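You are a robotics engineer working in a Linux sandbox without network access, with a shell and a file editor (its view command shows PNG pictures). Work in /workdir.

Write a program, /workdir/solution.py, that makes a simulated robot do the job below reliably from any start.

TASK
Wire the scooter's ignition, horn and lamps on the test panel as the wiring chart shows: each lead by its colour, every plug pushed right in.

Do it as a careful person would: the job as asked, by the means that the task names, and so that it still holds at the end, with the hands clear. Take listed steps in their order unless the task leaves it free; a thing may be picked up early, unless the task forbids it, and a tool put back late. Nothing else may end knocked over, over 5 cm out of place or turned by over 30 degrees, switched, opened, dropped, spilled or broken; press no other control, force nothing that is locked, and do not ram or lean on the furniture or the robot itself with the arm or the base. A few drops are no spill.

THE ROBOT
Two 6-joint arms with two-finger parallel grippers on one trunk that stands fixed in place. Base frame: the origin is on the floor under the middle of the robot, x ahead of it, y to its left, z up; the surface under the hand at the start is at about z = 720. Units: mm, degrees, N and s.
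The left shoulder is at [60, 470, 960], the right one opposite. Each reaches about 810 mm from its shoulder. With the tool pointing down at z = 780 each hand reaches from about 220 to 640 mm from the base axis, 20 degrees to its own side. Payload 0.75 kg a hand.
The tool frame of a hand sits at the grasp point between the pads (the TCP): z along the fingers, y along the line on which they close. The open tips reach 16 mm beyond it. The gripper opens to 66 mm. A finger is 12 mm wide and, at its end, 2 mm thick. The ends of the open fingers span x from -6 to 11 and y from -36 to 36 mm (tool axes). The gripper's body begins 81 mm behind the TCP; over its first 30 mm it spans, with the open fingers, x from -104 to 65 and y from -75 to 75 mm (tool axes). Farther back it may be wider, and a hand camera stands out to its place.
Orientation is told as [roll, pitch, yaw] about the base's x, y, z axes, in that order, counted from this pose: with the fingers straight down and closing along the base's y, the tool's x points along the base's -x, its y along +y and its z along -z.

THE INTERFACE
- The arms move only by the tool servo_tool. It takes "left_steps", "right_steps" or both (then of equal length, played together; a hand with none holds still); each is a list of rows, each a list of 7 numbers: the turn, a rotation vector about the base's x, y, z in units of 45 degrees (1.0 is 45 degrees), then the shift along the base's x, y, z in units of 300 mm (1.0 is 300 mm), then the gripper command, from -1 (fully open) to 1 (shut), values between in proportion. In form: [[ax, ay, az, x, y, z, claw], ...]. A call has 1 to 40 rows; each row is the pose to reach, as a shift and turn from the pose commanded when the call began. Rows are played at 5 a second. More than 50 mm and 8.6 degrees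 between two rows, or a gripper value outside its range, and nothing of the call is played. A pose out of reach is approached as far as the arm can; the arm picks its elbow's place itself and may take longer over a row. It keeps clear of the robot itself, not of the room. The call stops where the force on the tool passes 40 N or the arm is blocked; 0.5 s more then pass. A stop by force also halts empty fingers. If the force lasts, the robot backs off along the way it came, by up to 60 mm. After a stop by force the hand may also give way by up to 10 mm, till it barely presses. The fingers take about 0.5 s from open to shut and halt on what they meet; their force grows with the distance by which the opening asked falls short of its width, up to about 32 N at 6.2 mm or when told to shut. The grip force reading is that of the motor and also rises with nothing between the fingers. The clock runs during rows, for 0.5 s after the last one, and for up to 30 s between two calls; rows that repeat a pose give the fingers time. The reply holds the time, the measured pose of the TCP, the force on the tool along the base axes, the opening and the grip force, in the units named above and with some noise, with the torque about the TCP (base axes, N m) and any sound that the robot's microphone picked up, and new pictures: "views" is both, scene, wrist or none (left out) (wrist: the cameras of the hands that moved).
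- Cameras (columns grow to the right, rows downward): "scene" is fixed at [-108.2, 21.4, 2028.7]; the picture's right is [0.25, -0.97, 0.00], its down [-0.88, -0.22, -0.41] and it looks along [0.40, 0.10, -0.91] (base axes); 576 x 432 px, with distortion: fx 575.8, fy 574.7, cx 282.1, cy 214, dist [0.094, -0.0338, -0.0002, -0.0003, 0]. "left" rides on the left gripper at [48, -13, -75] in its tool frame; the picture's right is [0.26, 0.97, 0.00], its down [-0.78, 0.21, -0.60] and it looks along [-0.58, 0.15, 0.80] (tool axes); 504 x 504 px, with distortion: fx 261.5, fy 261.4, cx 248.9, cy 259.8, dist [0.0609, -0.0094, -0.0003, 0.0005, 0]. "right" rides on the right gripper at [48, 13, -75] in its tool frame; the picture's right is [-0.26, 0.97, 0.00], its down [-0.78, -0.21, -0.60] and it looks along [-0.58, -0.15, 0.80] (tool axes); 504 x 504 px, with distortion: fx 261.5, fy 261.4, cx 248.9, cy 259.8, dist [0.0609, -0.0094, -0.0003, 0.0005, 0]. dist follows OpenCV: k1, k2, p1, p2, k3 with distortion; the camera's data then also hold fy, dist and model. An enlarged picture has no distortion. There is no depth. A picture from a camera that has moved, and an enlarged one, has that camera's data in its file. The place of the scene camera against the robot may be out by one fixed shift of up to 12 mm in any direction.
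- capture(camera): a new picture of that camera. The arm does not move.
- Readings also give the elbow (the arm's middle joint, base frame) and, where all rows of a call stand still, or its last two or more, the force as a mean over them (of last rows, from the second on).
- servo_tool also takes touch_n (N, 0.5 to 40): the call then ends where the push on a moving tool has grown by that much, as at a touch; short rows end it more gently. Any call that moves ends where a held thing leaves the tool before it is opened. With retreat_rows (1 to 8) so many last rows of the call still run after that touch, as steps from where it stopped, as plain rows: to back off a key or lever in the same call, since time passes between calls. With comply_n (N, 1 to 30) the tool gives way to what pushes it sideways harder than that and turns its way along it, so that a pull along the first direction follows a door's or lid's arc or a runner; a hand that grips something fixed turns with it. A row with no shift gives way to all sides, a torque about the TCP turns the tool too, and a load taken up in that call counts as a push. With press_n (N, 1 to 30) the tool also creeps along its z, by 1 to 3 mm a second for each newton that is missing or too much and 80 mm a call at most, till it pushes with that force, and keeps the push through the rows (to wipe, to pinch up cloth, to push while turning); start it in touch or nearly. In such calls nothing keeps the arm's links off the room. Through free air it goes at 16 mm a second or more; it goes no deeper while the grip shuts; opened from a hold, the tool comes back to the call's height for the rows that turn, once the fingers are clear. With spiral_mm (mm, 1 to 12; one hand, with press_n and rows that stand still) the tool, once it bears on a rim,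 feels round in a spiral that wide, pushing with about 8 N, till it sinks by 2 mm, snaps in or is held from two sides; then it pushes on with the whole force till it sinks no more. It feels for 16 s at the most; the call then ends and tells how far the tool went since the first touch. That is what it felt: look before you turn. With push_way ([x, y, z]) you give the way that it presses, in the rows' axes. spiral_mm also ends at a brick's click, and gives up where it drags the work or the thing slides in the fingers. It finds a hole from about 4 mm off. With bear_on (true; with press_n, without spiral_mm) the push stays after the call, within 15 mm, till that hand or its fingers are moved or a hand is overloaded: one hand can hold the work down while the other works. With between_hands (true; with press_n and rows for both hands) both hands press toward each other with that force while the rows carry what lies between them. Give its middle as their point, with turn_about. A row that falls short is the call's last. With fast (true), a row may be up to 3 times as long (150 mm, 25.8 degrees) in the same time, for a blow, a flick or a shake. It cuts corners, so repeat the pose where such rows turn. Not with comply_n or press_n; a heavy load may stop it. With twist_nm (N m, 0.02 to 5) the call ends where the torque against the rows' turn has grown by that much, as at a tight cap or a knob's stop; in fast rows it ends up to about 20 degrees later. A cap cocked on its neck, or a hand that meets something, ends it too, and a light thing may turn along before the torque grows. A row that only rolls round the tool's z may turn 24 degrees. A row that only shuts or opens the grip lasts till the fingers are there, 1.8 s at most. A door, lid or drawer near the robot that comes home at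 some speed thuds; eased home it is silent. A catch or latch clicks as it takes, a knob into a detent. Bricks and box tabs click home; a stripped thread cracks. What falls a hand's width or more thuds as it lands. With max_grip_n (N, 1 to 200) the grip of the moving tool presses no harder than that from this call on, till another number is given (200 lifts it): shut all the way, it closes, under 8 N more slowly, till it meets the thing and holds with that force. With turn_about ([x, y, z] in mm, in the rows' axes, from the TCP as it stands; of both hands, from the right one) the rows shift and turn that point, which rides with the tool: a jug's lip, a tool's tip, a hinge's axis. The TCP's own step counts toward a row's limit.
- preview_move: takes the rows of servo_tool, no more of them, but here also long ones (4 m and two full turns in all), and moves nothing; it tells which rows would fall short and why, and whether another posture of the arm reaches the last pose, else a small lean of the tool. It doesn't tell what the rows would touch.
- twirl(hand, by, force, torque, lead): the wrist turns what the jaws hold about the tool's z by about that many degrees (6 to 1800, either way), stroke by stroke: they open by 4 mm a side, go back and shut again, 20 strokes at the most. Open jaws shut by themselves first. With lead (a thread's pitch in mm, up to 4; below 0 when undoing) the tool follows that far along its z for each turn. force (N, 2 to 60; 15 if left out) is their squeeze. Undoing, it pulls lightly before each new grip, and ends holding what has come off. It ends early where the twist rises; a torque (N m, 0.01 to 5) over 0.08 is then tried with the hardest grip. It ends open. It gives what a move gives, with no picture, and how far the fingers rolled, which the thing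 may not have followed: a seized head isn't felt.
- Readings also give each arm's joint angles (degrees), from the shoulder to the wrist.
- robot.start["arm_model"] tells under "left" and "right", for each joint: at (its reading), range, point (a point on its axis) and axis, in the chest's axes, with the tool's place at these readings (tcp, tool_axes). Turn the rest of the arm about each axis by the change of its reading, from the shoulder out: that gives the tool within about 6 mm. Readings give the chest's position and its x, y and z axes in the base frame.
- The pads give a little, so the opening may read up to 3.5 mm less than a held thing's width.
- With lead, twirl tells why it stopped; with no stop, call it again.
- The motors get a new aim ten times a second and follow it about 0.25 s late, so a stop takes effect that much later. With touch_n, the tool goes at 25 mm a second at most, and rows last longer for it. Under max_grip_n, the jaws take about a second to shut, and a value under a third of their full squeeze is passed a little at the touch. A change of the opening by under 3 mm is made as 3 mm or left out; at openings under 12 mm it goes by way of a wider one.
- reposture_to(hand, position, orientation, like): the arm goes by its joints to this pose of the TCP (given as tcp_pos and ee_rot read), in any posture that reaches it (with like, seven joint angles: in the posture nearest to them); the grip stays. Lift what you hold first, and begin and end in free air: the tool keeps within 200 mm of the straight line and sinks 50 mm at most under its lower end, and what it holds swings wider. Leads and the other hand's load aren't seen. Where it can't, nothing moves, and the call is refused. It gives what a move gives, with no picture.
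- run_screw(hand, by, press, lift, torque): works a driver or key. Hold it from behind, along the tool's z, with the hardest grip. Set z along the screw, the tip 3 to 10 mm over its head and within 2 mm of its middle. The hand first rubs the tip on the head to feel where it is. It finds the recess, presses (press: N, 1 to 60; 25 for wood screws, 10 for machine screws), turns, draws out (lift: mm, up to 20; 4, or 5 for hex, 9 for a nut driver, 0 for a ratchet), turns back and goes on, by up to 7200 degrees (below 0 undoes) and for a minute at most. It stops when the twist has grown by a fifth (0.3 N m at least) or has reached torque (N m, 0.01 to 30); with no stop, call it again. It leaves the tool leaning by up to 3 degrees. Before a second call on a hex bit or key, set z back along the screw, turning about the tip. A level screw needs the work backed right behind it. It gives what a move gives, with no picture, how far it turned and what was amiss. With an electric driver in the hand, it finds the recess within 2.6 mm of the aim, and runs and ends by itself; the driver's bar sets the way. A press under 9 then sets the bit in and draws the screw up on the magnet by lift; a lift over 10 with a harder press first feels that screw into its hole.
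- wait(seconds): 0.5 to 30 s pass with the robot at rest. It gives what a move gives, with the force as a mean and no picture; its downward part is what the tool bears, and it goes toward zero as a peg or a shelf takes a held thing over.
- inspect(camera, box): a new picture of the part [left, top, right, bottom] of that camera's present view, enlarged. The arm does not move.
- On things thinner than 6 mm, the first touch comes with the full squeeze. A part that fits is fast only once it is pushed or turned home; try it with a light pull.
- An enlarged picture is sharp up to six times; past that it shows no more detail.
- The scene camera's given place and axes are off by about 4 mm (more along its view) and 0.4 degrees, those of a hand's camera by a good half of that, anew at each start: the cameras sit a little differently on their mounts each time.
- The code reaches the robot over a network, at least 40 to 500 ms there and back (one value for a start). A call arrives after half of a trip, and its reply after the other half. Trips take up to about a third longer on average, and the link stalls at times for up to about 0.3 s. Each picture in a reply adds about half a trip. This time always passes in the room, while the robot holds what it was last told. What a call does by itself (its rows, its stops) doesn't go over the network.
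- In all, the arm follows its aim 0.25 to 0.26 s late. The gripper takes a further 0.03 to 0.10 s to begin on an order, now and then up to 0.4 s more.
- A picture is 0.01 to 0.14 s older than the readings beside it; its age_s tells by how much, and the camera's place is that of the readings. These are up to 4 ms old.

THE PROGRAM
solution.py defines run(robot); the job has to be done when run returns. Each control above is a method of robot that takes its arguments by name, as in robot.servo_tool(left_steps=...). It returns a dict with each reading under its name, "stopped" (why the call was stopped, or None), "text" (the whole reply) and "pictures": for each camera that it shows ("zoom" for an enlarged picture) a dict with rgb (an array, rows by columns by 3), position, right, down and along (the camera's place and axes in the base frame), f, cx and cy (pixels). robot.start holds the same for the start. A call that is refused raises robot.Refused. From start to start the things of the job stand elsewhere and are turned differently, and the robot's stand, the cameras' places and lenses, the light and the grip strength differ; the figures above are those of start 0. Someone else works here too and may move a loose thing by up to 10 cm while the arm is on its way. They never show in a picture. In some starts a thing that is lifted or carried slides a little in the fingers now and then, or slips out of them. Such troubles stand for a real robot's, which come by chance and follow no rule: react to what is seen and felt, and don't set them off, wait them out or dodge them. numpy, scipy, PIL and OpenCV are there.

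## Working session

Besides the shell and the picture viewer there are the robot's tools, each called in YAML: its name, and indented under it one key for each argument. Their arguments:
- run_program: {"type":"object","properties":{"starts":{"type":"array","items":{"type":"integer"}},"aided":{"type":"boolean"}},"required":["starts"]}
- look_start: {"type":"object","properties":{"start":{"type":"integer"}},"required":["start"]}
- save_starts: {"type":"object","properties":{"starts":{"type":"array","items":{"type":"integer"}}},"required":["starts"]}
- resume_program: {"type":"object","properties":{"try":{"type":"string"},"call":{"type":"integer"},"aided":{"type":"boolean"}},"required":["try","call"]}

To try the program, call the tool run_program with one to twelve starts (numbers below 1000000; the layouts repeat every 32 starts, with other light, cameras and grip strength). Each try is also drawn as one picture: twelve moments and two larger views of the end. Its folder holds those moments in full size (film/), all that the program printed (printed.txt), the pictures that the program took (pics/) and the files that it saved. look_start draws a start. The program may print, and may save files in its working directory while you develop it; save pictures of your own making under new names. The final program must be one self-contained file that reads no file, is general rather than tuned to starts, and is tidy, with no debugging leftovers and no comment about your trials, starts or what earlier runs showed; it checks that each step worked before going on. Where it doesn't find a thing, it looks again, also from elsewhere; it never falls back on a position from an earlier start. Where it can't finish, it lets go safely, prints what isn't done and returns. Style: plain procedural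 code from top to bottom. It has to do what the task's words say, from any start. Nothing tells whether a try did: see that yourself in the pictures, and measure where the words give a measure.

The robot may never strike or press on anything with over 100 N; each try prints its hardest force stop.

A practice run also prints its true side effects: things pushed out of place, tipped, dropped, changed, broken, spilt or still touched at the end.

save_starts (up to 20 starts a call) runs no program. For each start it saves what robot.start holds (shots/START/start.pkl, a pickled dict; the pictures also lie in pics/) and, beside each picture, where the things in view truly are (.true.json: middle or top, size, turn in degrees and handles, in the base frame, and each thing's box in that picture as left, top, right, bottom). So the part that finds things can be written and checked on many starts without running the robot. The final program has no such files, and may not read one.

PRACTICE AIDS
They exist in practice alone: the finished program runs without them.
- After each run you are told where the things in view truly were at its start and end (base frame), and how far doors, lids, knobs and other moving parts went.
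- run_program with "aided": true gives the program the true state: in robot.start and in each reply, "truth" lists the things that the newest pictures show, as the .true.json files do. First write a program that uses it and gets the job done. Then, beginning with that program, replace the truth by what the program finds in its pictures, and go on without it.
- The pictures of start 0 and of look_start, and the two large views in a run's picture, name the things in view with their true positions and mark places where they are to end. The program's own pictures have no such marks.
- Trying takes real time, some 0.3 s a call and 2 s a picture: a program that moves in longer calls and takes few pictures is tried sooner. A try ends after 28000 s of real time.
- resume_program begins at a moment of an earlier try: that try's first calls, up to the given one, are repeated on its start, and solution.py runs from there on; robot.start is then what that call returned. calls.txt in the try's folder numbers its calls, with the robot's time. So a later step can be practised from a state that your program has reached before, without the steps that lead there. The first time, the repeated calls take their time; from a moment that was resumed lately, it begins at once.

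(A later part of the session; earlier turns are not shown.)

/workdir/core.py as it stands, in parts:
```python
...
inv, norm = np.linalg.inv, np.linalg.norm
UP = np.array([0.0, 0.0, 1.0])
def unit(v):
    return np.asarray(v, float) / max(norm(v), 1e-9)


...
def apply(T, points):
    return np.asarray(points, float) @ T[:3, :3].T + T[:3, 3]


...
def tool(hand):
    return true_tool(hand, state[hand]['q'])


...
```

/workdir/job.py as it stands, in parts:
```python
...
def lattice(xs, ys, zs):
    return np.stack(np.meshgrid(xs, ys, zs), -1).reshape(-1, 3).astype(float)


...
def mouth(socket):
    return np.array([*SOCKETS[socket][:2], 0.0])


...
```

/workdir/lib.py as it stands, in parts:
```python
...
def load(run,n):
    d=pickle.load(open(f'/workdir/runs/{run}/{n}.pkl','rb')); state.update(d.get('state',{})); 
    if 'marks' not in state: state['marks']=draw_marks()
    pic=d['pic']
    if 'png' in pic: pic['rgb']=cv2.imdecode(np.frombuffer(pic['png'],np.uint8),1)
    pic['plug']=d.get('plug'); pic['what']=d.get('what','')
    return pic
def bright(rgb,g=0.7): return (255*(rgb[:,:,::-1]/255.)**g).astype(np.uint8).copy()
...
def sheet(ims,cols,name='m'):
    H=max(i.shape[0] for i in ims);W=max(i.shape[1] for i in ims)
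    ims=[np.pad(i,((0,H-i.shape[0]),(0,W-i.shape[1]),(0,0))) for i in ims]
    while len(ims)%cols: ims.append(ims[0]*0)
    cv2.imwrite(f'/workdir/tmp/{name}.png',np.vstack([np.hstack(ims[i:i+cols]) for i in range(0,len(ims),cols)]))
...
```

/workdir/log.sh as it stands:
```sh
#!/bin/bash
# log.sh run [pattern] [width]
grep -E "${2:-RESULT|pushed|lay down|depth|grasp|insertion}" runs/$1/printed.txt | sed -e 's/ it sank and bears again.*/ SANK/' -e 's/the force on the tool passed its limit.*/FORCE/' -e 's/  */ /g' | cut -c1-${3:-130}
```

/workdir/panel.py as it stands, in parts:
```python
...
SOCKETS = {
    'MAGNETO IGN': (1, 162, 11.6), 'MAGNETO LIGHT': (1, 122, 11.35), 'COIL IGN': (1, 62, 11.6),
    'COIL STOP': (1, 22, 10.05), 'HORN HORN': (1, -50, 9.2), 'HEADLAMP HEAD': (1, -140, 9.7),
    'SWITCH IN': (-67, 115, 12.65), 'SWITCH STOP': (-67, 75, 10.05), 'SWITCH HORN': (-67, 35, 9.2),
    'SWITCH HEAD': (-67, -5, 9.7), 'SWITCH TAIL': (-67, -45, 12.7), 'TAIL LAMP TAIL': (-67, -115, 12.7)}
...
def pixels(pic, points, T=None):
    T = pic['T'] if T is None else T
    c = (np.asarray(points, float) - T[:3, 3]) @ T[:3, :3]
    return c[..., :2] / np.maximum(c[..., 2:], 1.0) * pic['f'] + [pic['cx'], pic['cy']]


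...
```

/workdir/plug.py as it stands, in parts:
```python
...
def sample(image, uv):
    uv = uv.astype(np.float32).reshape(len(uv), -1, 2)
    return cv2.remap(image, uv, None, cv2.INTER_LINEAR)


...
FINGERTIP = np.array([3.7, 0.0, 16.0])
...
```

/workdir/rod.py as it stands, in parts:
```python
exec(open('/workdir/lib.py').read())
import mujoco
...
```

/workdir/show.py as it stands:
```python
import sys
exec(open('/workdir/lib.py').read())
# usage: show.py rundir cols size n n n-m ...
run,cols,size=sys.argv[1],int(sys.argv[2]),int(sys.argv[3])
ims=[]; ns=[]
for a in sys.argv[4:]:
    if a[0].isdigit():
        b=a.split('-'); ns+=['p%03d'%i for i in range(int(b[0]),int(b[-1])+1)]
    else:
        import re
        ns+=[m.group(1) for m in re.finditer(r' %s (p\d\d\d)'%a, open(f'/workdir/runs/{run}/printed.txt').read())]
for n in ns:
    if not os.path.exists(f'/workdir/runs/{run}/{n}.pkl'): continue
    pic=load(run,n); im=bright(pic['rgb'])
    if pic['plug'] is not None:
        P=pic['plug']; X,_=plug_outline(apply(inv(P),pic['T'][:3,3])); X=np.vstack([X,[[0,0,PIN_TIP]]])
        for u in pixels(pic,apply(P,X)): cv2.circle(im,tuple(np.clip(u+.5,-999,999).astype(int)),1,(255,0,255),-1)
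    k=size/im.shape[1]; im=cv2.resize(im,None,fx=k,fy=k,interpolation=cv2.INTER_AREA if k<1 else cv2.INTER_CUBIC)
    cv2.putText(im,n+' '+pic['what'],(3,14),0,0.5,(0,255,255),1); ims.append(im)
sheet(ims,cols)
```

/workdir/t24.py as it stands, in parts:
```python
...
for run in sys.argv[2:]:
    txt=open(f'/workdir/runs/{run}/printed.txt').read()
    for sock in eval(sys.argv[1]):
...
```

```bash
cd /workdir && for r in 028_start45 028_start49 028_start33; do echo == $r; ./log.sh $r "RESULT|pushed|short|over |scene" 200 | tail -42 | cut -c1-210; done
```

```text
== 028_start45
 82.5 l over p019 6 | -7 159 45 q -41 39 97 77 48 -121 g 12.5
 106.4 l pushed C 3 [-0.2 -0.3 -5.2] 5 4 [-0.1 -0.4 -8.6] 7 9 [-0.3 -0.4 -10.2] 13 13 [-0.1 -0.5 -10.9] 15 17 [-1.3 -0.4 -14.7] 13 * 20 [-1.0 -0.3 -14.9] 18 * | -8 157 21 q -41 42 96 78 48 -122 g 12.8
 110.5 l short -0.56 | -17 153 40 q -43 39 97 76 50 -120 g 25.8
RESULT red MAGNETO IGN True
 110.5 l scene p022 | -17 153 40 q -43 39 97 76 50 -120 g 25.8
 149.8 l over p029 7 | -7 60 47 q -48 45 83 72 49 -110 g 12.8
 174.0 l pushed A 3 [0.5 -0.7 -5.0] 7 4 [0.3 -0.4 -8.0] 9 9 [0.2 -0.4 -8.9] 13 13 [0.1 -0.1 -9.4] 16 17 [0.3 -0.3 -10.5] 19 20 [-1.0 -0.8 -11.7] 20 22 [-0.6 -0.7 -12.4] 19 | -9 58 23 q -49 48 83 74 49
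 179.1 l short 3.21 | -18 54 42 q -50 45 84 73 50 -111 g 25.8
 200.4 l pushed A 12 [0.2 1.2 31.5] 14 17 [0.3 1.0 31.5] 19 22 [-0.2 0.6 30.5] 23 25 [0.5 0.2 29.5] 26 27 [0.4 0.2 28.5] 29 * 28 [0.7 0.4 28.1] 30 * | -4 60 45 q -49 46 83 75 50 -113 g 5.2
 204.5 l short -0.23 | -12 58 64 q -49 43 84 73 51 -112 g 26.2
RESULT red COIL IGN True
 204.5 l scene p034 | -12 58 64 q -49 43 84 73 51 -112 g 26.2
 236.9 l over p042 7 | -7 119 46 q -43 39 96 80 43 -118 g 12.5
 260.9 l pushed A 3 [0.3 -0.2 -5.4] 6 4 [0.2 -0.2 -8.3] 7 9 [0.2 -0.2 -9.6] 12 13 [-0.1 0.0 -10.5] 15 17 [-0.9 -0.8 -12.5] 16 20 [-1.4 -0.5 -14.8] 16 * 22 [-0.8 -0.4 -15.3] 18 * | -8 119 22 q -43 43 9
 264.9 l short -0.34 | -15 114 42 q -44 39 96 79 44 -117 g 25.5
RESULT yellow MAGNETO LIGHT True
 264.9 l scene p045 | -15 114 42 q -44 39 96 79 44 -117 g 25.5
 294.5 l over p052 8 | -75 109 44 q -55 42 101 86 64 -140 g 12.5
 318.4 l pushed B 3 [-0.5 -0.7 -5.2] 8 4 [-0.4 -0.6 -8.9] 7 9 [-0.6 -0.7 -10.0] 12 13 [-0.7 -0.6 -10.4] 14 17 [-0.8 -0.6 -14.7] 11 * 20 [-0.8 -0.6 -14.8] 17 * | -77 110 19 q -56 46 99 86 65 -142 g 12.
 322.6 l short -0.32 | -86 103 37 q -57 44 100 85 66 -141 g 25.8
RESULT yellow SWITCH IN True
 322.6 l scene p055 | -86 103 37 q -57 44 100 85 66 -141 g 25.8
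 357.7 l over p064 10 | -75 73 45 q -55 41 92 68 59 -122 g 12.8
 375.0 l pushed C 3 [-0.1 -0.6 -7.3] 4 9 [-0.4 -0.4 -12.8] 8 13 [-0.9 -0.6 -14.6] 11 * 17 [-0.8 -0.7 -14.7] 15 * | -76 70 22 q -55 45 90 68 59 -123 g 12.8
 378.9 l short -0.37 | -84 65 40 q -56 42 90 67 60 -121 g 25.8
RESULT white SWITCH STOP True
 378.9 l scene p067 | -84 65 40 q -56 42 90 67 60 -121 g 25.8
 412.3 l over p075 4 | -13 17 50 q -54 52 76 83 58 -116 g 12.5
 432.9 l pushed A 3 [-0.2 -1.0 -5.8] 5 4 [0.0 -1.0 -8.9] 6 9 [-0.2 -0.6 -10.9] 10 13 [-1.7 -0.5 -15.0] 9 * 17 [-0.8 -0.4 -15.1] 13 * | -15 18 24 q -54 55 75 83 58 -118 g 12.0
 436.9 l short -0.59 | -25 12 42 q -56 53 76 82 59 -117 g 26.0
RESULT white COIL STOP True
 436.9 l scene p078 | -25 12 42 q -56 53 76 82 59 -117 g 26.0
 476.6 r over p086 4 | -10 -56 44 q 52 58 56 -46 28 63 g 12.2
 500.0 r pushed B 3 [0.2 -1.3 -4.8] 5 4 [-0.3 -1.1 -7.3] 6 9 [-0.6 -1.0 -9.1] 12 13 [-0.9 -1.1 -10.2] 13 17 [-1.4 -1.3 -10.7] 16 20 [-3.5 -0.9 -15.3] 19 22 [-5.6 5.0 -18.9] 3 | -18 -55 17 q 53 61 57 -
RESULT green HORN HORN False
 717.4 l scene p157 | -19 -45 58 q -50 47 72 45 36 -62 g 25.8
 763.1 l scene p177 | -235 341 276 q -9 -20 113 3 88 -10 g 65.8
== 028_start49
 787.3 r pushed A 12 [1.0 -0.8 29.7] 13 17 [0.7 -0.6 29.6] 18 22 [0.4 -0.2 29.3] 24 25 [0.3 -0.1 29.3] 27 27 [0.3 0.1 28.9] 30 28 [0.2 0.2 28.8] 31 28 [0.2 0.4 28.5] 32 | -76 -9 43 q 65 48 91 -112 38 
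 791.0 r short 1.91 | -86 -13 59 q 66 45 93 -110 39 138 g 25.9
 813.1 r pushed A 12 [1.1 -0.3 27.8] 10 17 [0.4 -0.4 27.6] 16 22 [0.2 -0.3 27.4] 21 25 [0.2 -0.1 27.2] 28 27 [0.4 0.1 26.9] 30 28 [0.4 0.3 26.6] 31 28 [0.4 0.2 26.5] 31 | -76 -9 41 q 65 48 92 -117 38 
 817.3 r short 1.59 | -84 -13 58 q 66 45 95 -117 38 139 g 25.7
 839.3 r pushed A 12 [0.5 -0.2 28.1] 12 17 [0.2 -0.1 27.8] 16 22 [-0.2 0.0 27.5] 21 25 [-0.2 0.1 27.4] 26 27 [-0.2 0.3 27.5] 28 28 [-0.3 0.3 27.3] 29 28 [-0.2 0.0 26.6] 30 * | -76 -10 41 q 64 48 94 -1
 843.9 r short 1.21 | -86 -14 57 q 65 45 97 -124 39 143 g 25.6
 866.1 r pushed A 12 [1.0 -0.9 27.2] 11 17 [0.7 -0.7 27.1] 17 22 [0.9 -0.3 27.0] 21 25 [0.7 -0.1 26.9] 26 27 [0.8 -0.1 26.7] 29 28 [0.5 -0.1 26.7] 29 28 [0.3 -0.1 26.6] 29 | -76 -10 40 q 64 48 94 -128
 869.9 r short 1.16 | -86 -14 54 q 65 45 97 -127 40 144 g 25.6
1033.1 r over p214 0 | -94 7 62 q 66 43 83 -68 29 97 g 12.8
1046.9 r pushed B 3 [3.2 -0.3 0.2] 9 4 [2.7 -0.4 0.1] 11 5 [2.4 -0.3 -0.1] 12 | -75 -8 41 q 64 46 82 -69 29 98 g 12.6
1055.4 r over p218 0 | -78 -12 52 q 64 44 87 -82 30 109 g 12.6
1067.3 r pushed B 3 [3.8 -1.0 2.0] 11 4 [3.6 -1.3 1.9] 12 5 [3.7 -1.6 2.3] 14 | -74 -8 42 q 65 46 85 -83 31 111 g 12.6
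1074.7 r over p222 0 | -79 -10 48 q 65 45 88 -91 32 118 g 12.6
1091.6 r pushed B 3 [2.3 -0.4 3.8] 13 4 [1.8 -0.4 3.7] 15 5 [1.4 -0.1 3.4] 17 | -77 -8 42 q 65 46 86 -91 33 118 g 12.8
1100.2 r over p226 0 | -78 -11 49 q 65 45 88 -92 32 119 g 12.6
1117.4 r pushed B 3 [2.8 -1.6 2.9] 13 4 [2.8 -1.7 2.7] 15 5 [3.3 -1.8 2.7] 18 | -74 -8 41 q 65 47 86 -93 32 119 g 12.8
RESULT blue SWITCH HEAD False
1134.9 l scene p229 | -191 395 271 q -7 -21 115 3 88 -2 g 66.1
RESULT purple TAIL LAMP TAIL False
1258.8 l scene p260 | -191 395 271 q -7 -21 115 3 88 -2 g 66.1
RESULT purple SWITCH TAIL False
1380.8 l scene p291 | -191 395 271 q -7 -21 115 3 88 -2 g 66.1
RESULT blue SWITCH HEAD False
1572.1 l scene p364 | 59 371 135 q -8 33 72 4 78 7 g 66.1
RESULT purple TAIL LAMP TAIL False
1696.7 l scene p395 | -186 400 269 q -8 -21 116 4 87 -1 g 66.1
RESULT purple SWITCH TAIL False
1818.6 l scene p426 | -186 400 269 q -8 -21 116 4 87 -1 g 66.1
1917.0 l over p452 11 | -76 -6 46 q -67 49 78 70 63 -110 g 12.8
1936.9 l pushed C 3 [0.3 -0.2 -7.5] 6 9 [0.3 -0.1 -9.7] 19 13 [0.4 -0.1 -10.0] 16 17 [0.0 -0.2 -11.4] 18 20 [-0.8 -0.7 -13.5] 20 22 [-1.2 -0.5 -17.1] 20 | -78 -7 19 q -68 53 76 71 63 -111 g 13.1
1941.7 l short 3.37 | -87 -9 33 q -69 51 77 69 64 -110 g 26.1
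1961.0 l pushed C 12 [0.3 0.1 30.2] 14 17 [0.6 0.2 30.0] 17 22 [0.2 0.5 28.8] 22 25 [-0.3 0.5 27.6] 24 * 27 [-0.3 0.7 27.5] 28 * | -73 -6 44 q -67 50 77 70 63 -111 g 6.7
1964.7 l short 0.56 | -82 -8 64 q -68 48 78 69 65 -109 g 25.6
1986.9 l pushed C 12 [0.8 1.4 27.6] 11 17 [0.8 1.5 27.7] 18 22 [0.6 1.7 27.9] 22 25 [0.7 1.8 27.9] 27 27 [0.6 2.0 27.8] 29 28 [0.5 2.2 27.6] 28 28 [0.9 1.8 27.3] 29 | -72 -6 43 q -68 51 78 74 64 -112 
1990.7 l short 0.64 | -81 -6 61 q -69 48 79 72 66 -111 g 26.3
RESULT blue SWITCH HEAD True
1990.7 l scene p458 | -81 -6 61 q -69 48 79 72 66 -111 g 26.3
RESULT purple TAIL LAMP TAIL False
2122.7 l scene p489 | -192 398 271 q -8 -21 115 3 88 -2 g 66.1
RESULT purple SWITCH TAIL False
2247.1 l scene p520 | -192 398 271 q -8 -21 115 3 88 -2 g 66.1
2319.0 l scene p540 | -184 398 269 q -9 -19 114 5 88 -1 g 66.1
== 028_start33
1172.1 r pushed B 3 [0.2 0.5 -4.7] 7 4 [-0.1 0.7 -7.5] 7 9 [-0.5 1.1 -9.4] 11 13 [-0.6 1.2 -9.5] 14 17 [-1.0 1.5 -10.1] 19 20 [-2.9 2.5 -13.4] 19 22 [-3.2 2.7 -15.0] 21 | -82 -52 19 q 65 61 63 -96 30 
1177.4 r short 4.67 | -96 -57 32 q 66 57 69 -97 30 118 g 25.6
1200.2 r pushed B 12 [0.2 0.8 30.4] 13 17 [-1.0 0.9 29.5] 17 22 [-1.3 0.8 28.5] 24 25 [-1.3 0.9 28.2] 27 27 [-1.3 0.8 27.8] 28 28 [-1.3 1.1 27.6] 29 28 [-1.5 0.8 27.2] 30 | -77 -51 41 q 64 59 67 -111 
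1204.2 r short 2.54 | -87 -57 57 q 65 55 73 -113 31 132 g 26.4
1227.0 r pushed B 12 [0.2 0.1 29.1] 12 17 [-0.4 0.5 29.2] 18 22 [-0.4 0.7 29.0] 24 25 [-0.4 0.7 29.0] 24 27 [-0.4 0.7 28.9] 26 28 [-0.7 0.9 28.8] 30 28 [-0.7 1.1 28.7] 29 | -78 -51 42 q 64 59 70 -125 
1231.0 r short 2.71 | -88 -57 56 q 64 56 75 -127 33 142 g 25.7
1253.7 r pushed B 12 [0.2 -0.3 28.9] 13 17 [0.1 0.2 28.7] 20 22 [-0.2 0.6 28.6] 22 25 [-0.3 0.8 28.4] 26 27 [-0.4 0.9 28.0] 28 28 [-0.5 1.1 27.7] 30 28 [-0.6 1.2 27.6] 32 | -78 -51 40 q 63 60 71 -133 
1257.7 r short 2.50 | -87 -56 54 q 64 57 75 -133 35 146 g 26.3
1278.3 r pushed B 12 [-0.4 0.7 27.8] 9 17 [-0.7 1.0 27.9] 12 22 [-0.6 1.2 27.7] 20 25 [-0.9 1.3 27.4] 26 27 [-1.2 1.4 27.2] 25 28 [-1.6 1.4 27.1] 26 | -79 -52 39 q 63 61 73 -138 36 149 g 10.1
1282.4 r short 2.96 | -91 -60 52 q 64 57 78 -139 38 151 g 26.3
1333.2 l over p278 8 | -75 -46 50 q -56 45 79 52 59 -106 g 12.7
1354.1 l pushed B 3 [0.9 -0.1 -4.6] 6 4 [0.9 0.0 -7.7] 6 9 [0.4 -0.2 -9.0] 12 13 [0.1 -0.0 -9.5] 15 17 [0.0 -0.1 -9.8] 17 20 [0.2 0.0 -10.5] 19 22 [-0.1 0.1 -12.5] 21 | -75 -49 26 q -56 49 76 53 59 -1
1358.2 l short 2.46 | -84 -54 46 q -57 47 76 51 61 -106 g 25.7
1378.5 l pushed B 12 [0.8 0.9 28.3] 10 17 [-0.1 1.4 28.2] 15 22 [-0.6 2.1 27.6] 21 25 [-0.3 2.0 27.0] 25 27 [-0.4 1.9 26.6] 29 * 28 [-0.5 1.7 26.5] 29 * | -70 -45 44 q -56 47 77 54 61 -109 g 6.5
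1382.0 l short 0.56 | -77 -48 64 q -57 45 77 53 63 -109 g 25.5
1404.4 l pushed B 12 [1.8 1.1 26.9] 14 17 [0.6 1.3 27.1] 16 22 [0.2 1.5 26.9] 22 25 [-0.3 1.8 26.5] 25 27 [-0.3 1.9 26.5] 27 28 [-0.3 2.0 26.2] 29 28 [-0.2 2.0 26.1] 30 | -69 -45 44 q -56 48 75 54 63 
1407.9 l short 0.44 | -77 -51 62 q -57 46 75 53 65 -109 g 26.3
RESULT purple SWITCH TAIL True
1407.9 l scene p284 | -77 -51 62 q -57 46 75 53 65 -109 g 26.3
RESULT white COIL STOP False
1447.5 l scene p317 | -38 68 184 q -30 24 79 1 65 -3 g 66.0
RESULT green SWITCH HORN False
1489.5 l scene p325 | -77 -70 169 q -44 37 59 -1 73 -2 g 65.7
1533.5 l short 0.93 | -20 58 40 q -43 38 101 81 40 -122 g 25.7
1556.1 l pushed B 12 [0.2 0.4 27.7] 13 17 [-0.7 0.3 27.0] 18 22 [-0.6 0.4 27.0] 24 25 [-0.7 0.5 27.0] 25 27 [-0.9 0.4 27.0] 29 28 [-1.0 0.5 26.9] 30 28 [-1.0 0.6 26.9] 30 | -5 62 44 q -41 38 98 80 40 
1559.7 l short None | -14 58 64 q -43 35 99 77 41 -118 g 25.6
1582.3 l pushed B 12 [2.3 0.9 30.2] 13 17 [1.6 1.7 30.0] 21 22 [1.5 1.8 29.9] 25 25 [1.5 1.9 29.9] 29 27 [1.6 2.0 29.8] 33 28 [1.6 2.0 29.8] 33 28 [1.6 2.0 29.8] 30 | -2 62 47 q -42 39 97 79 41 -118 g
1585.8 l short -1.34 | -9 58 66 q -43 36 98 77 42 -117 g 25.7
1591.8 l short 1.81 | -86 -50 41 q -59 47 80 60 61 -117 g 25.7
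1614.3 l pushed B 12 [1.3 -0.5 29.1] 14 17 [-0.0 -0.2 29.0] 19 22 [0.1 -0.2 29.0] 24 25 [-0.3 0.1 28.6] 27 27 [-0.3 0.2 28.5] 32 28 [-0.4 0.3 28.4] 29 28 [-0.3 0.4 28.2] 31 | -72 -46 45 q -57 48 79 61
1617.8 l short 0.78 | -78 -47 64 q -58 45 80 59 63 -116 g 26.1
1639.9 l pushed B 12 [1.7 0.9 29.7] 14 17 [0.5 1.4 29.7] 18 22 [0.3 1.6 29.5] 25 25 [-0.0 1.8 29.5] 28 27 [0.1 1.9 29.5] 31 28 [0.3 1.7 29.3] 31 28 [0.3 1.7 29.2] 32 | -71 -46 46 q -58 49 78 63 63 -11
1643.5 l short 1.57 | -79 -49 65 q -59 46 79 62 65 -118 g 25.6
1665.6 l pushed B 12 [0.1 1.2 27.3] 12 17 [-0.3 1.6 27.4] 17 22 [-0.7 1.8 27.5] 22 25 [-0.6 1.9 27.4] 26 27 [-0.7 2.0 27.3] 29 28 [-0.9 2.0 27.1] 30 28 [-0.9 2.1 26.9] 30 | -72 -45 43 q -59 50 78 64 6
1669.1 l short 1.13 | -81 -50 61 q -60 48 78 63 67 -119 g 25.6
1691.8 l pushed B 12 [0.9 0.3 27.1] 13 17 [-0.3 0.8 26.9] 16 22 [-0.6 1.1 26.7] 23 25 [-0.7 1.3 26.6] 26 27 [-0.8 1.4 26.6] 29 28 [-0.8 1.4 26.2] 30 28 [-0.9 1.3 26.1] 28 | -73 -46 42 q -59 51 77 66 6
1695.3 l short 1.47 | -83 -51 60 q -60 49 78 65 68 -123 g 25.7
RESULT white COIL STOP False
1702.1 l scene p365 | -36 66 188 q -29 24 78 -2 66 -2 g 65.8
RESULT green SWITCH HORN False
1736.8 l scene p395 | -131 -11 148 q -43 29 77 -1 75 -2 g 65.8
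1989.0 l scene p541 | -88 -36 62 q -43 28 109 111 3 -114 g 65.8
```

```bash
cd /workdir && grep -nE " over |RESULT| scene " runs/028_start49/printed.txt | sed -n 18,36p | cut -c1-80; grep -nE " over |RESULT| scene " runs/028_start33/printed.txt | tail -32 | cut -c1-80
```

```text
183: 471.4 l scene p106 | -19 15 39 q -61 52 75 72 59 -105 g 26.3
198: 506.2 r over p114 3 | -8 -54 47 q 57 46 80 -69 31 96 g 12.4
213:RESULT green HORN HORN True
214: 577.5 l scene p120 | -190 397 271 q -7 -21 115 3 88 -1 g 66.1
235: 624.2 r over p129 10 | -73 32 46 q 66 51 72 -66 32 93 g 12.8
242:RESULT green SWITCH HORN True
243: 650.9 l scene p132 | -190 396 271 q -7 -21 115 3 88 -2 g 66.1
258: 682.5 r over p140 3 | -8 -144 45 q 53 39 102 -100 35 130 g 12.8
265:RESULT blue HEADLAMP HEAD True
266: 708.3 l scene p143 | -190 396 271 q -8 -21 115 3 88 -2 g 66.1
280: 737.9 r over p150 10 | -76 -11 42 q 66 48 90 -106 37 134 g 12.8
384:1033.1 r over p214 0 | -94 7 62 q 66 43 83 -68 29 97 g 12.8
394:1055.4 r over p218 0 | -78 -12 52 q 64 44 87 -82 30 109 g 12.6
404:1074.7 r over p222 0 | -79 -10 48 q 65 45 88 -91 32 118 g 12.6
414:1100.2 r over p226 0 | -78 -11 49 q 65 45 88 -92 32 119 g 12.6
428:RESULT blue SWITCH HEAD False
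429:1134.9 l scene p229 | -191 395 271 q -7 -21 115 3 88 -2 g 66.1
517:RESULT purple TAIL LAMP TAIL False
518:1258.8 l scene p260 | -191 395 271 q -7 -21 115 3 88 -2 g 66.1
166:RESULT white COIL STOP False
167: 443.7 l scene p083 | -38 34 159 q -32 28 77 -1 62 -2 g 66.0
188: 480.8 r over p093 7 | -7 -58 44 q 52 64 45 -12 20 12 g 12.7
221: 553.4 l over p114 3 | -4 -53 60 q -47 45 76 50 41 -83 g 12.1
283: 674.2 l over p152 3 | -9 -52 47 q -50 47 90 104 43 -135 g 12.7
290:RESULT green HORN HORN True
291: 702.9 l scene p155 | -23 -49 35 q -51 47 92 104 42 -135 g 25.7
316:RESULT green SWITCH HORN False
317: 738.2 l scene p178 | -134 -7 138 q -43 29 78 -1 75 -2 g 65.7
332: 772.1 r over p186 3 | -8 -143 42 q 54 54 65 -62 30 85 g 12.7
344:RESULT blue HEADLAMP HEAD True
345: 817.7 l scene p191 | -232 298 268 q -6 -21 116 -1 85 -9 g 65.7
380: 886.5 r over p204 16 | -70 -11 44 q 60 64 45 -28 22 34 g 12.7
441:1045.0 l over p230 12 | -75 -8 46 q -57 46 86 66 64 -126 g 12.7
448:RESULT blue SWITCH HEAD True
449:1068.5 l scene p233 | -83 -17 39 q -58 48 84 65 66 -125 g 25.7
464:1106.0 r over p241 7 | -78 -121 42 q 62 49 80 -89 30 113 g 12.5
471:RESULT purple TAIL LAMP TAIL True
472:1126.1 l scene p244 | -232 295 268 q -6 -20 115 -2 86 -10 g 65.8
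487:1152.1 r over p252 8 | -76 -50 45 q 65 59 62 -88 31 108 g 12.7
534:1333.2 l over p278 8 | -75 -46 50 q -56 45 79 52 59 -106 g 12.7
549:RESULT purple SWITCH TAIL True
550:1407.9 l scene p284 | -77 -51 62 q -57 46 75 53 65 -109 g 26.3
605:RESULT white COIL STOP False
606:1447.5 l scene p317 | -38 68 184 q -30 24 79 1 65 -3 g 66.0
620:RESULT green SWITCH HORN False
621:1489.5 l scene p325 | -77 -70 169 q -44 37 59 -1 73 -2 g 65.7
698:RESULT white COIL STOP False
699:1702.1 l scene p365 | -36 66 188 q -29 24 78 -2 66 -2 g 65.8
731:RESULT green SWITCH HORN False
732:1736.8 l scene p395 | -131 -11 148 q -43 29 77 -1 75 -2 g 65.8
909:1989.0 l scene p541 | -88 -36 62 q -43 28 109 111 3 -114 g 65.8
```

```bash
cd /workdir && python3 show.py 028_start49 3 520 106 120 132 143 150 152 && cp tmp/m.png tmp/a.png && python3 show.py 028_start33 3 520 233 244 252 254 255 284 && cp tmp/m.png tmp/b.png
```

```text
(no output)
```

View /workdir/tmp/a.png

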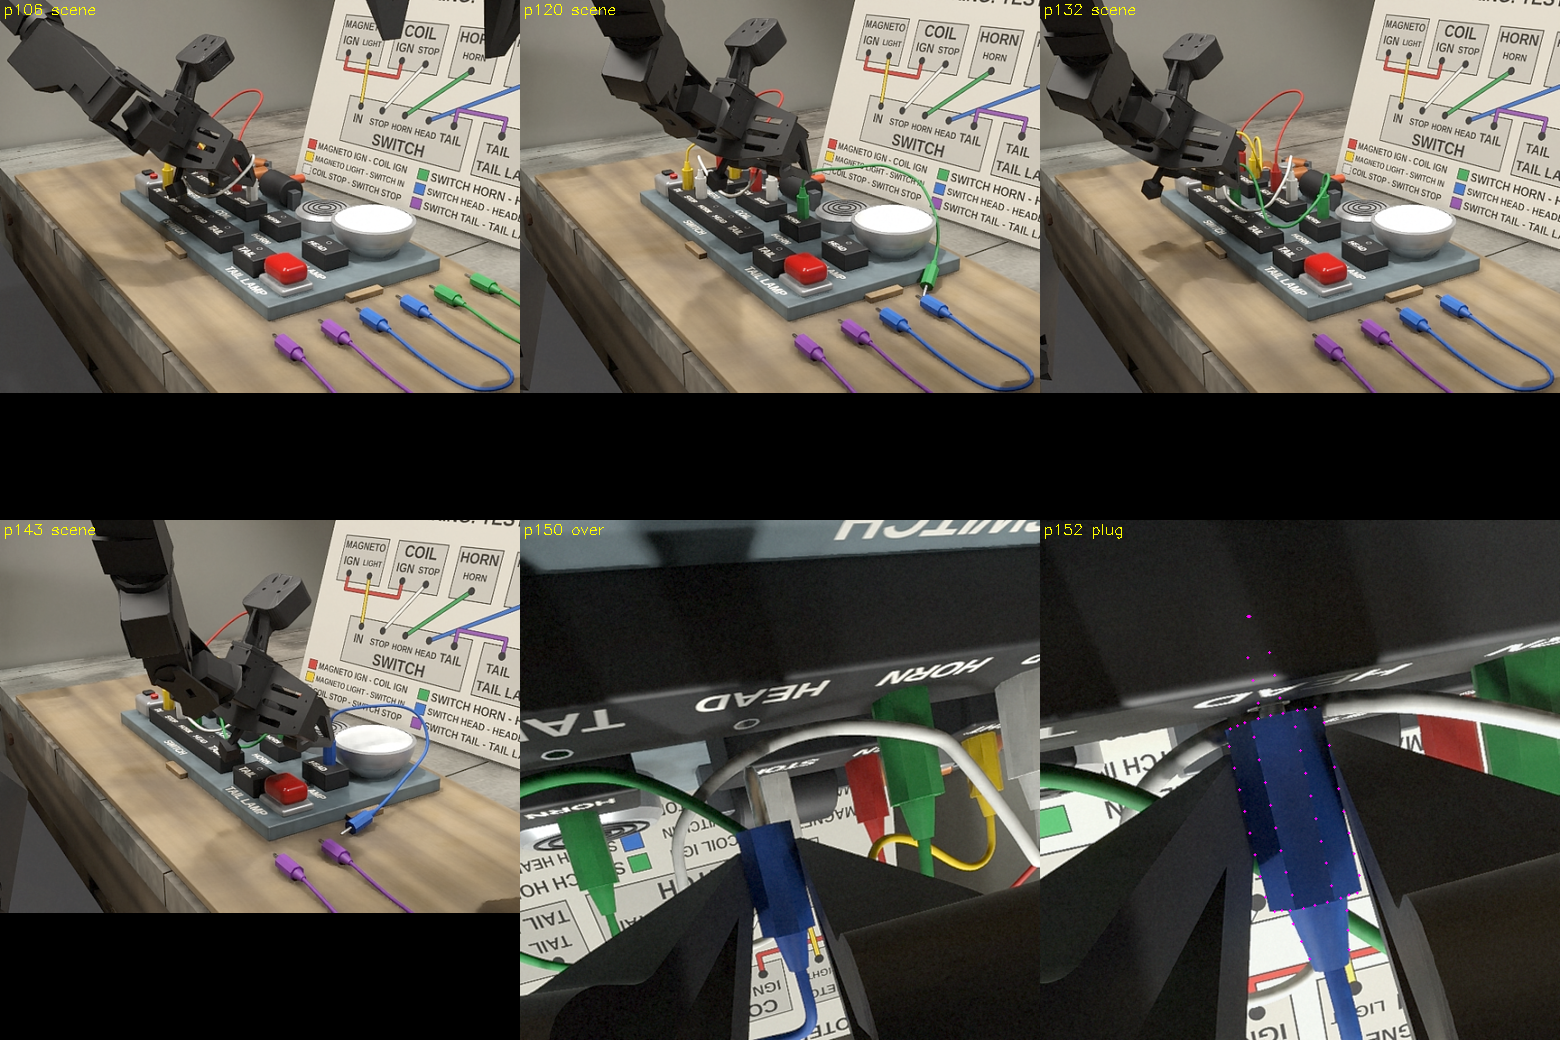

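View /workdir/tmp/b.png

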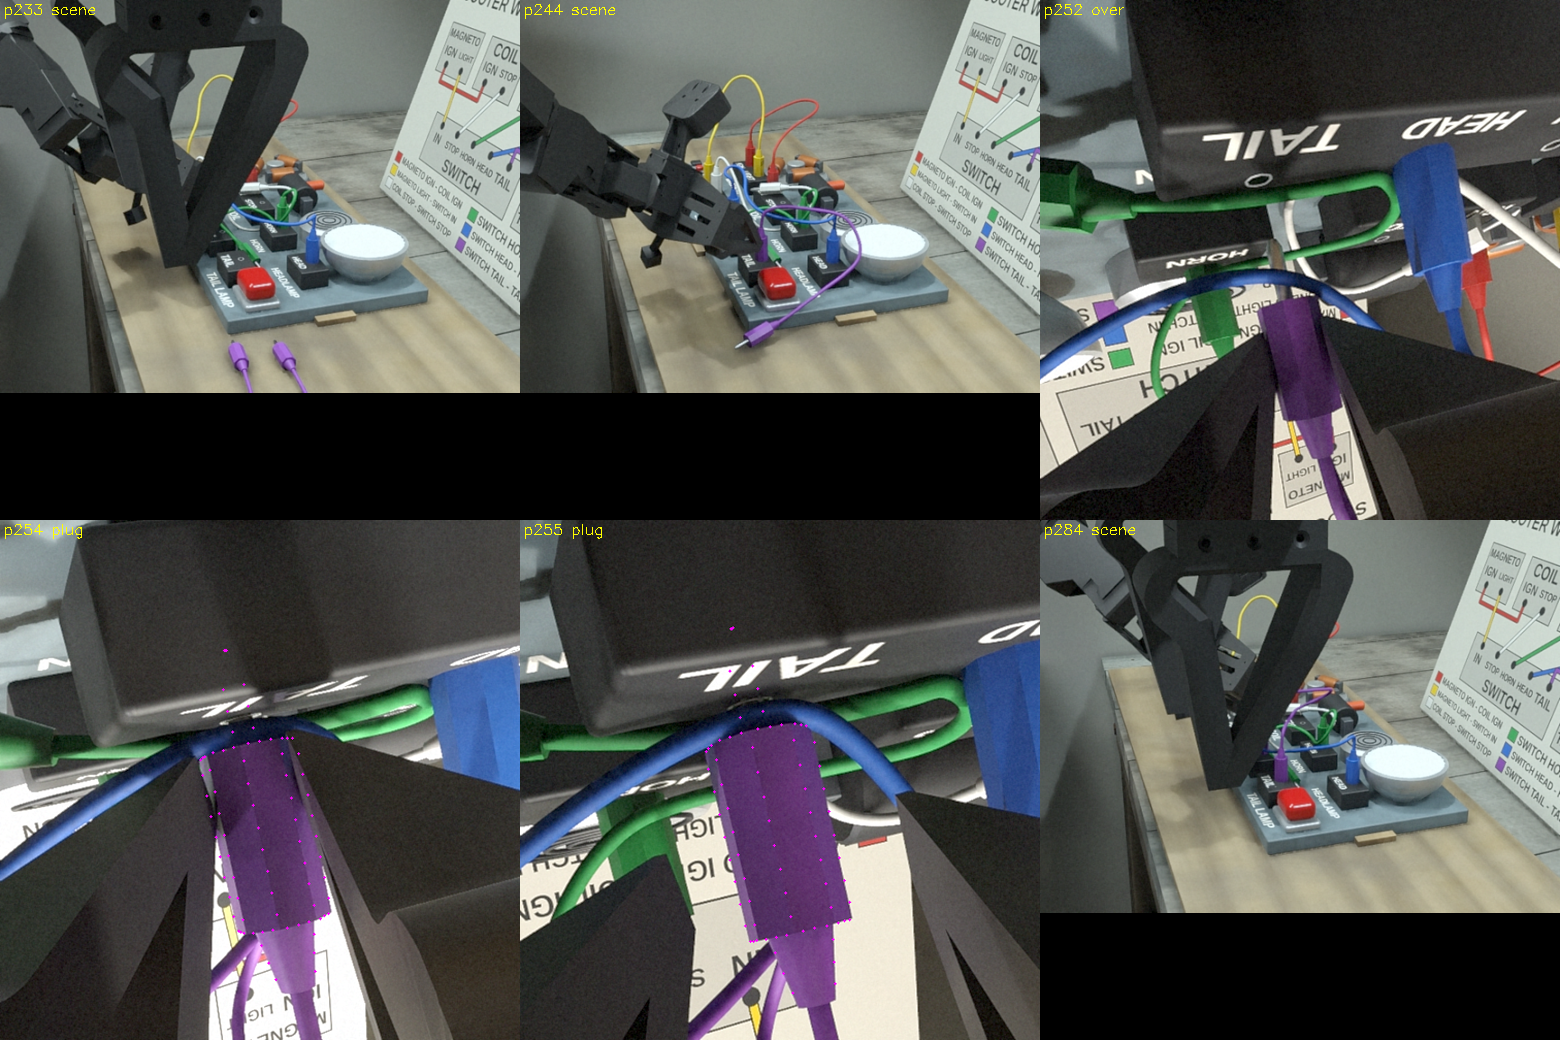

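```bash
cd /workdir && cat > t31.py <<'EOF'
import sys,re
exec(open('/workdir/lib.py').read())
ims=[]
which=sys.argv[1]
for run in sys.argv[2:]:
    L=open(f'/workdir/runs/{run}/printed.txt').read().split('\n')
    for i,l in enumerate(L):
        if ' pushed ' in l and '*' not in l and re.search(r'pushed \w 3 ',l):
            nxt=L[i+1:i+4]
            m=[re.search(r' %s (p\d\d\d)'%which,a) for a in nxt]; m=[a.group(1) for a in m if a]
            if not m: continue
            pic=load(run,m[0]); hand='left' if l.split()[1]=='l' else 'right'
            if which=='held': pic['T']=tool(hand)@pic['T']
            p=apply(tool(hand),FINGERTIP)
            sock=min(SOCKETS,key=lambda s:norm(mouth(s)[:2]-p[:2]))
            c=mouth(sock); side=unit(np.cross(UP,c-pic['T'][:3,3]))
            g=lattice(np.arange(20,-10,-0.15),np.arange(20,-20,-0.15),[0])
            pts=c+g[:,:1]*UP+g[:,1:2]*side
            nz=len(np.arange(20,-10,-0.15)); ny=len(np.arange(20,-20,-0.15))
            uv=pixels(pic,pts).reshape(ny,nz,2).transpose(1,0,2)
            im=bright(sample(pic['rgb'],uv),0.6)
            for z in (0,3.2): im[int((20-z)/0.15),::8]=(0,255,255)
            e=pic['T'][:3,3]-c
            cv2.putText(im,'%s %s %d'%(run[:3]+run[-2:],m[0],np.degrees(np.arctan2(e[2],norm(e[:2])))),(3,14),0,0.5,(0,255,255),1); cv2.putText(im,sock,(3,195),0,0.4,(0,255,255),1); ims.append(im)
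print(len(ims)); sheet(ims,6)
EOF
python3 t31.py held 027_start5 027_start30 028_start33 028_start35 028_start38 028_start45 028_start49 028_start55 031_start38 032_start38 && cp tmp/m.png tmp/a.png; python3 t31.py plug 027_start5 027_start30 028_start33 028_start35 028_start38 028_start45 028_start49 028_start55 031_start38 032_start38 && cp tmp/m.png tmp/b.png
```

```text
0
0Traceback (most recent call last):
  File "/workdir/t31.py", line 25, in <module>
    print(len(ims)); sheet(ims,6)
                     ~~~~~^^^^^^^
  File "<string>", line 20, in sheet
ValueError: max() iterable argument is empty
Traceback (most recent call last):
  File "/workdir/t31.py", line 25, in <module>
    print(len(ims)); sheet(ims,6)
                     ~~~~~^^^^^^^
  File "<string>", line 20, in sheet
ValueError: max() iterable argument is empty
```

View /workdir/tmp/a.png

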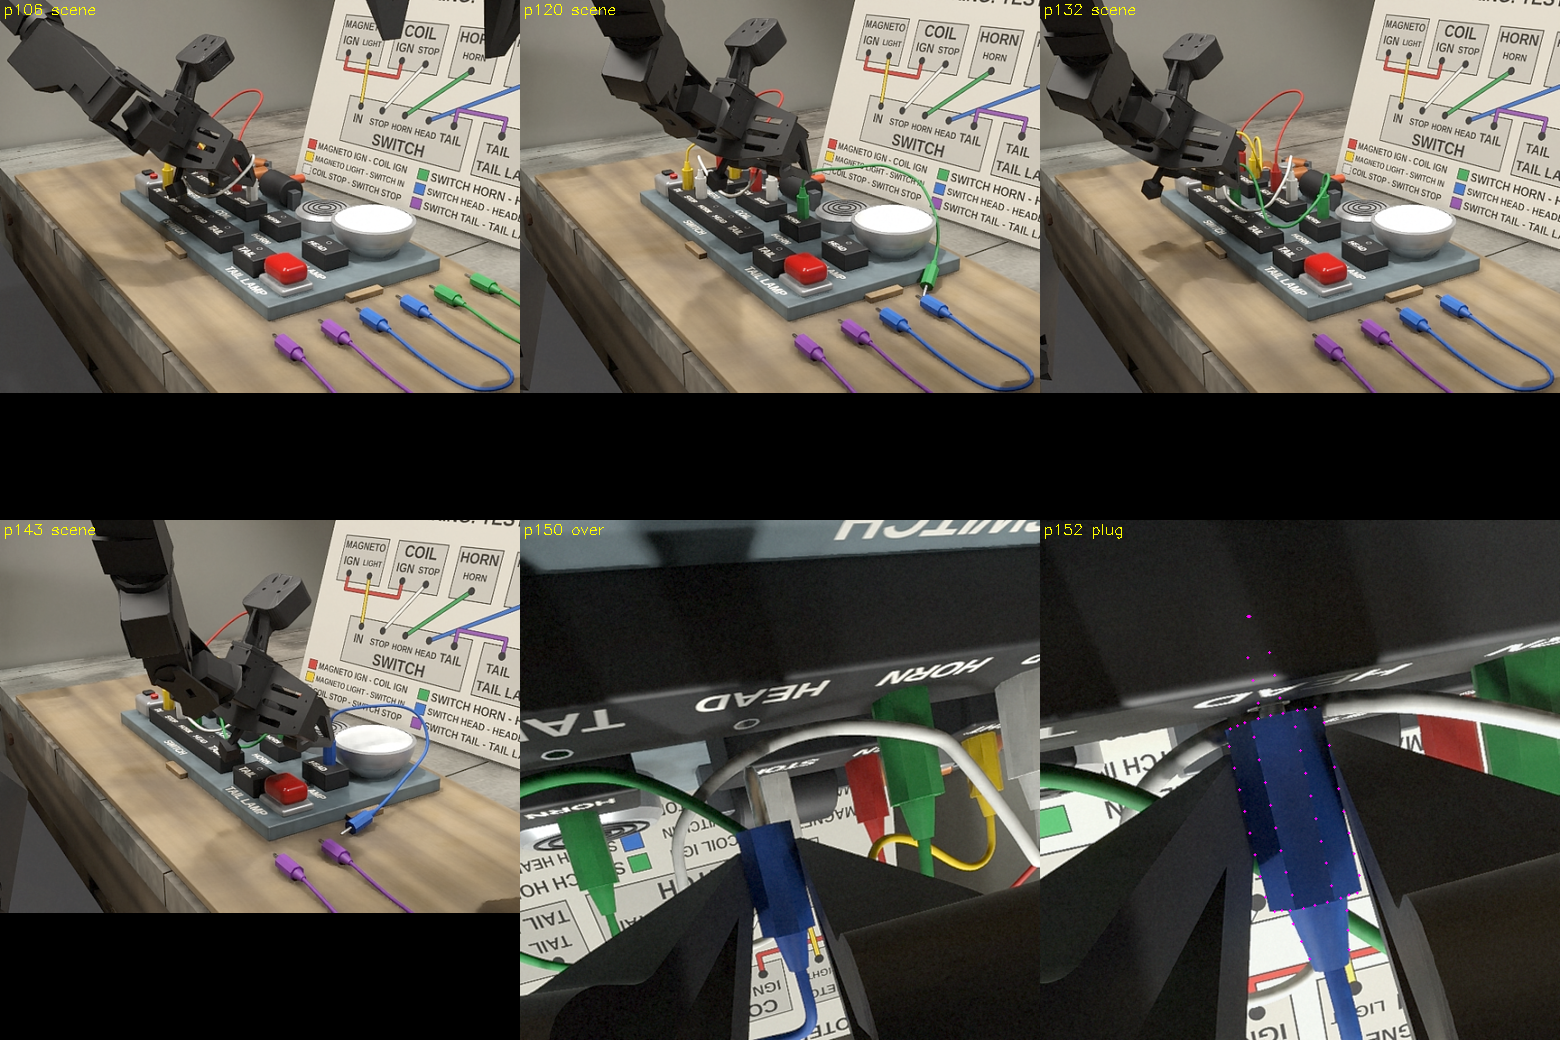

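View /workdir/tmp/b.png

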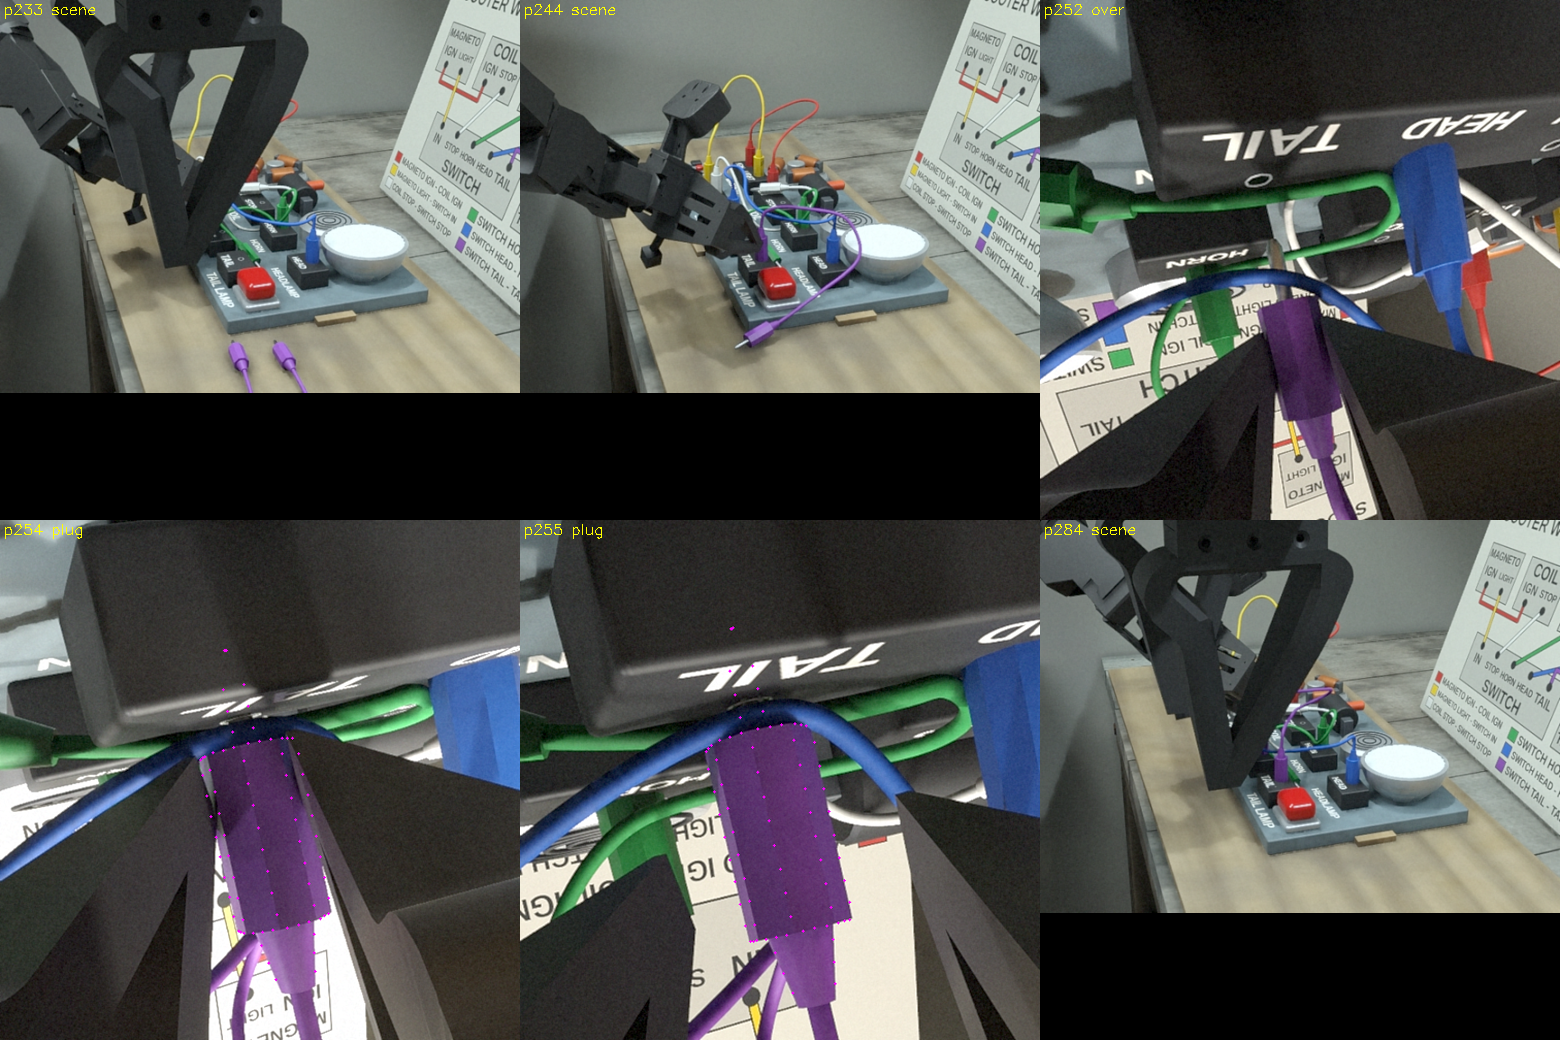

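```bash
cd /workdir && sed -n 280,288p runs/028_start49/printed.txt | cut -c1-260; sed -i "s/re.search(r'pushed \\\\w 3 ',l)/re.search(r'pushed +\\\\w 3 ',l)/" t31.py; grep -n "pushed" t31.py
```

```text
 737.9 r over p150 10 | -76 -11 42 q 66 48 90 -106 37 134 g 12.8
 737.9 r plug p151 blue 0.70 0.82 [-65.9 -6.5 35.3] [0.01 0.00 -1.00] | -76 -11 42 q 66 48 90 -106 37 134 g 12.8
 737.9 r held  True [0.7 0.1 13.3] 63.44 | -76 -11 42 q 66 48 90 -106 37 134 g 12.8
 742.8 r enter  [0.9 -2.2 5.5] [-0.3 -0.6 4.2] [0.05 0.14 -0.94] [0.5 0.1 -1.3] | -78 -11 32 q 66 49 89 -106 38 134 g 12.8
 758.8 r pushed  A 3 [0.0 -1.1 -4.8] 8  4 [0.4 -1.1 -7.6] 9  9 [0.5 -0.7 -8.7] 13  13 [-0.4 -0.1 -9.9] 16  17 [-0.3 0.0 -10.4] 19  20 [-0.3 0.0 -11.9] 19  22 [-1.0 0.1 -13.2] 22  | -78 -10 20 q 66 50 89 -107 37 134 g 12.8
 759.9 r plug p152 blue 0.81 0.76 [-67.8 -4.7 14.9] [0.04 -0.01 -1.00] | -78 -10 20 q 66 50 88 -107 37 133 g 12.6
 759.9 r held  True [-0.4 0.1 12.7] 61.45 | -78 -10 20 q 66 50 88 -107 37 133 g 12.6
 765.0 r plug p153 blue 0.99 0.80 [-67.8 -4.4 14.7] [0.01 -0.01 -1.00] | -91 -11 37 q 67 47 92 -107 38 134 g 25.6
 765.0 r short  2.19 | -91 -11 37 q 67 47 92 -107 38 134 g 25.6
8:        if ' pushed ' in l and '*' not in l and re.search(r'pushed +\w 3 ',l):
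```

```bash
cd /workdir && python3 - <<'EOF'
s=open('t31.py').read()
s=s.replace("""            nxt=L[i+1:i+4]
            m=[re.search(r' %s (p\\d\\d\\d)'%which,a) for a in nxt]; m=[a.group(1) for a in m if a]
            if not m: continue
""","""            nxt=L[i+1:i+6]
            k=[j for j,a in enumerate(nxt) if ' short ' in a]
            if not k: continue
            m=[re.search(r' (p\\d\\d\\d)',a) for a in nxt[:k[0]]]; m=[a.group(1) for a in m if a]
            if which!='held': m=m[-1:]
            if not m: continue
""").replace("if which=='held': pic","if pic['what']=='held': pic")
open('t31.py','w').write(s)
EOF
R="027_start5 027_start30 028_start33 028_start35 028_start38 028_start45 028_start49 028_start55 031_start38 032_start38"
rm tmp/a.png tmp/b.png; python3 t31.py held $R && cp tmp/m.png tmp/a.png; python3 t31.py plug $R && cp tmp/m.png tmp/b.png
```

```text
21
21
```

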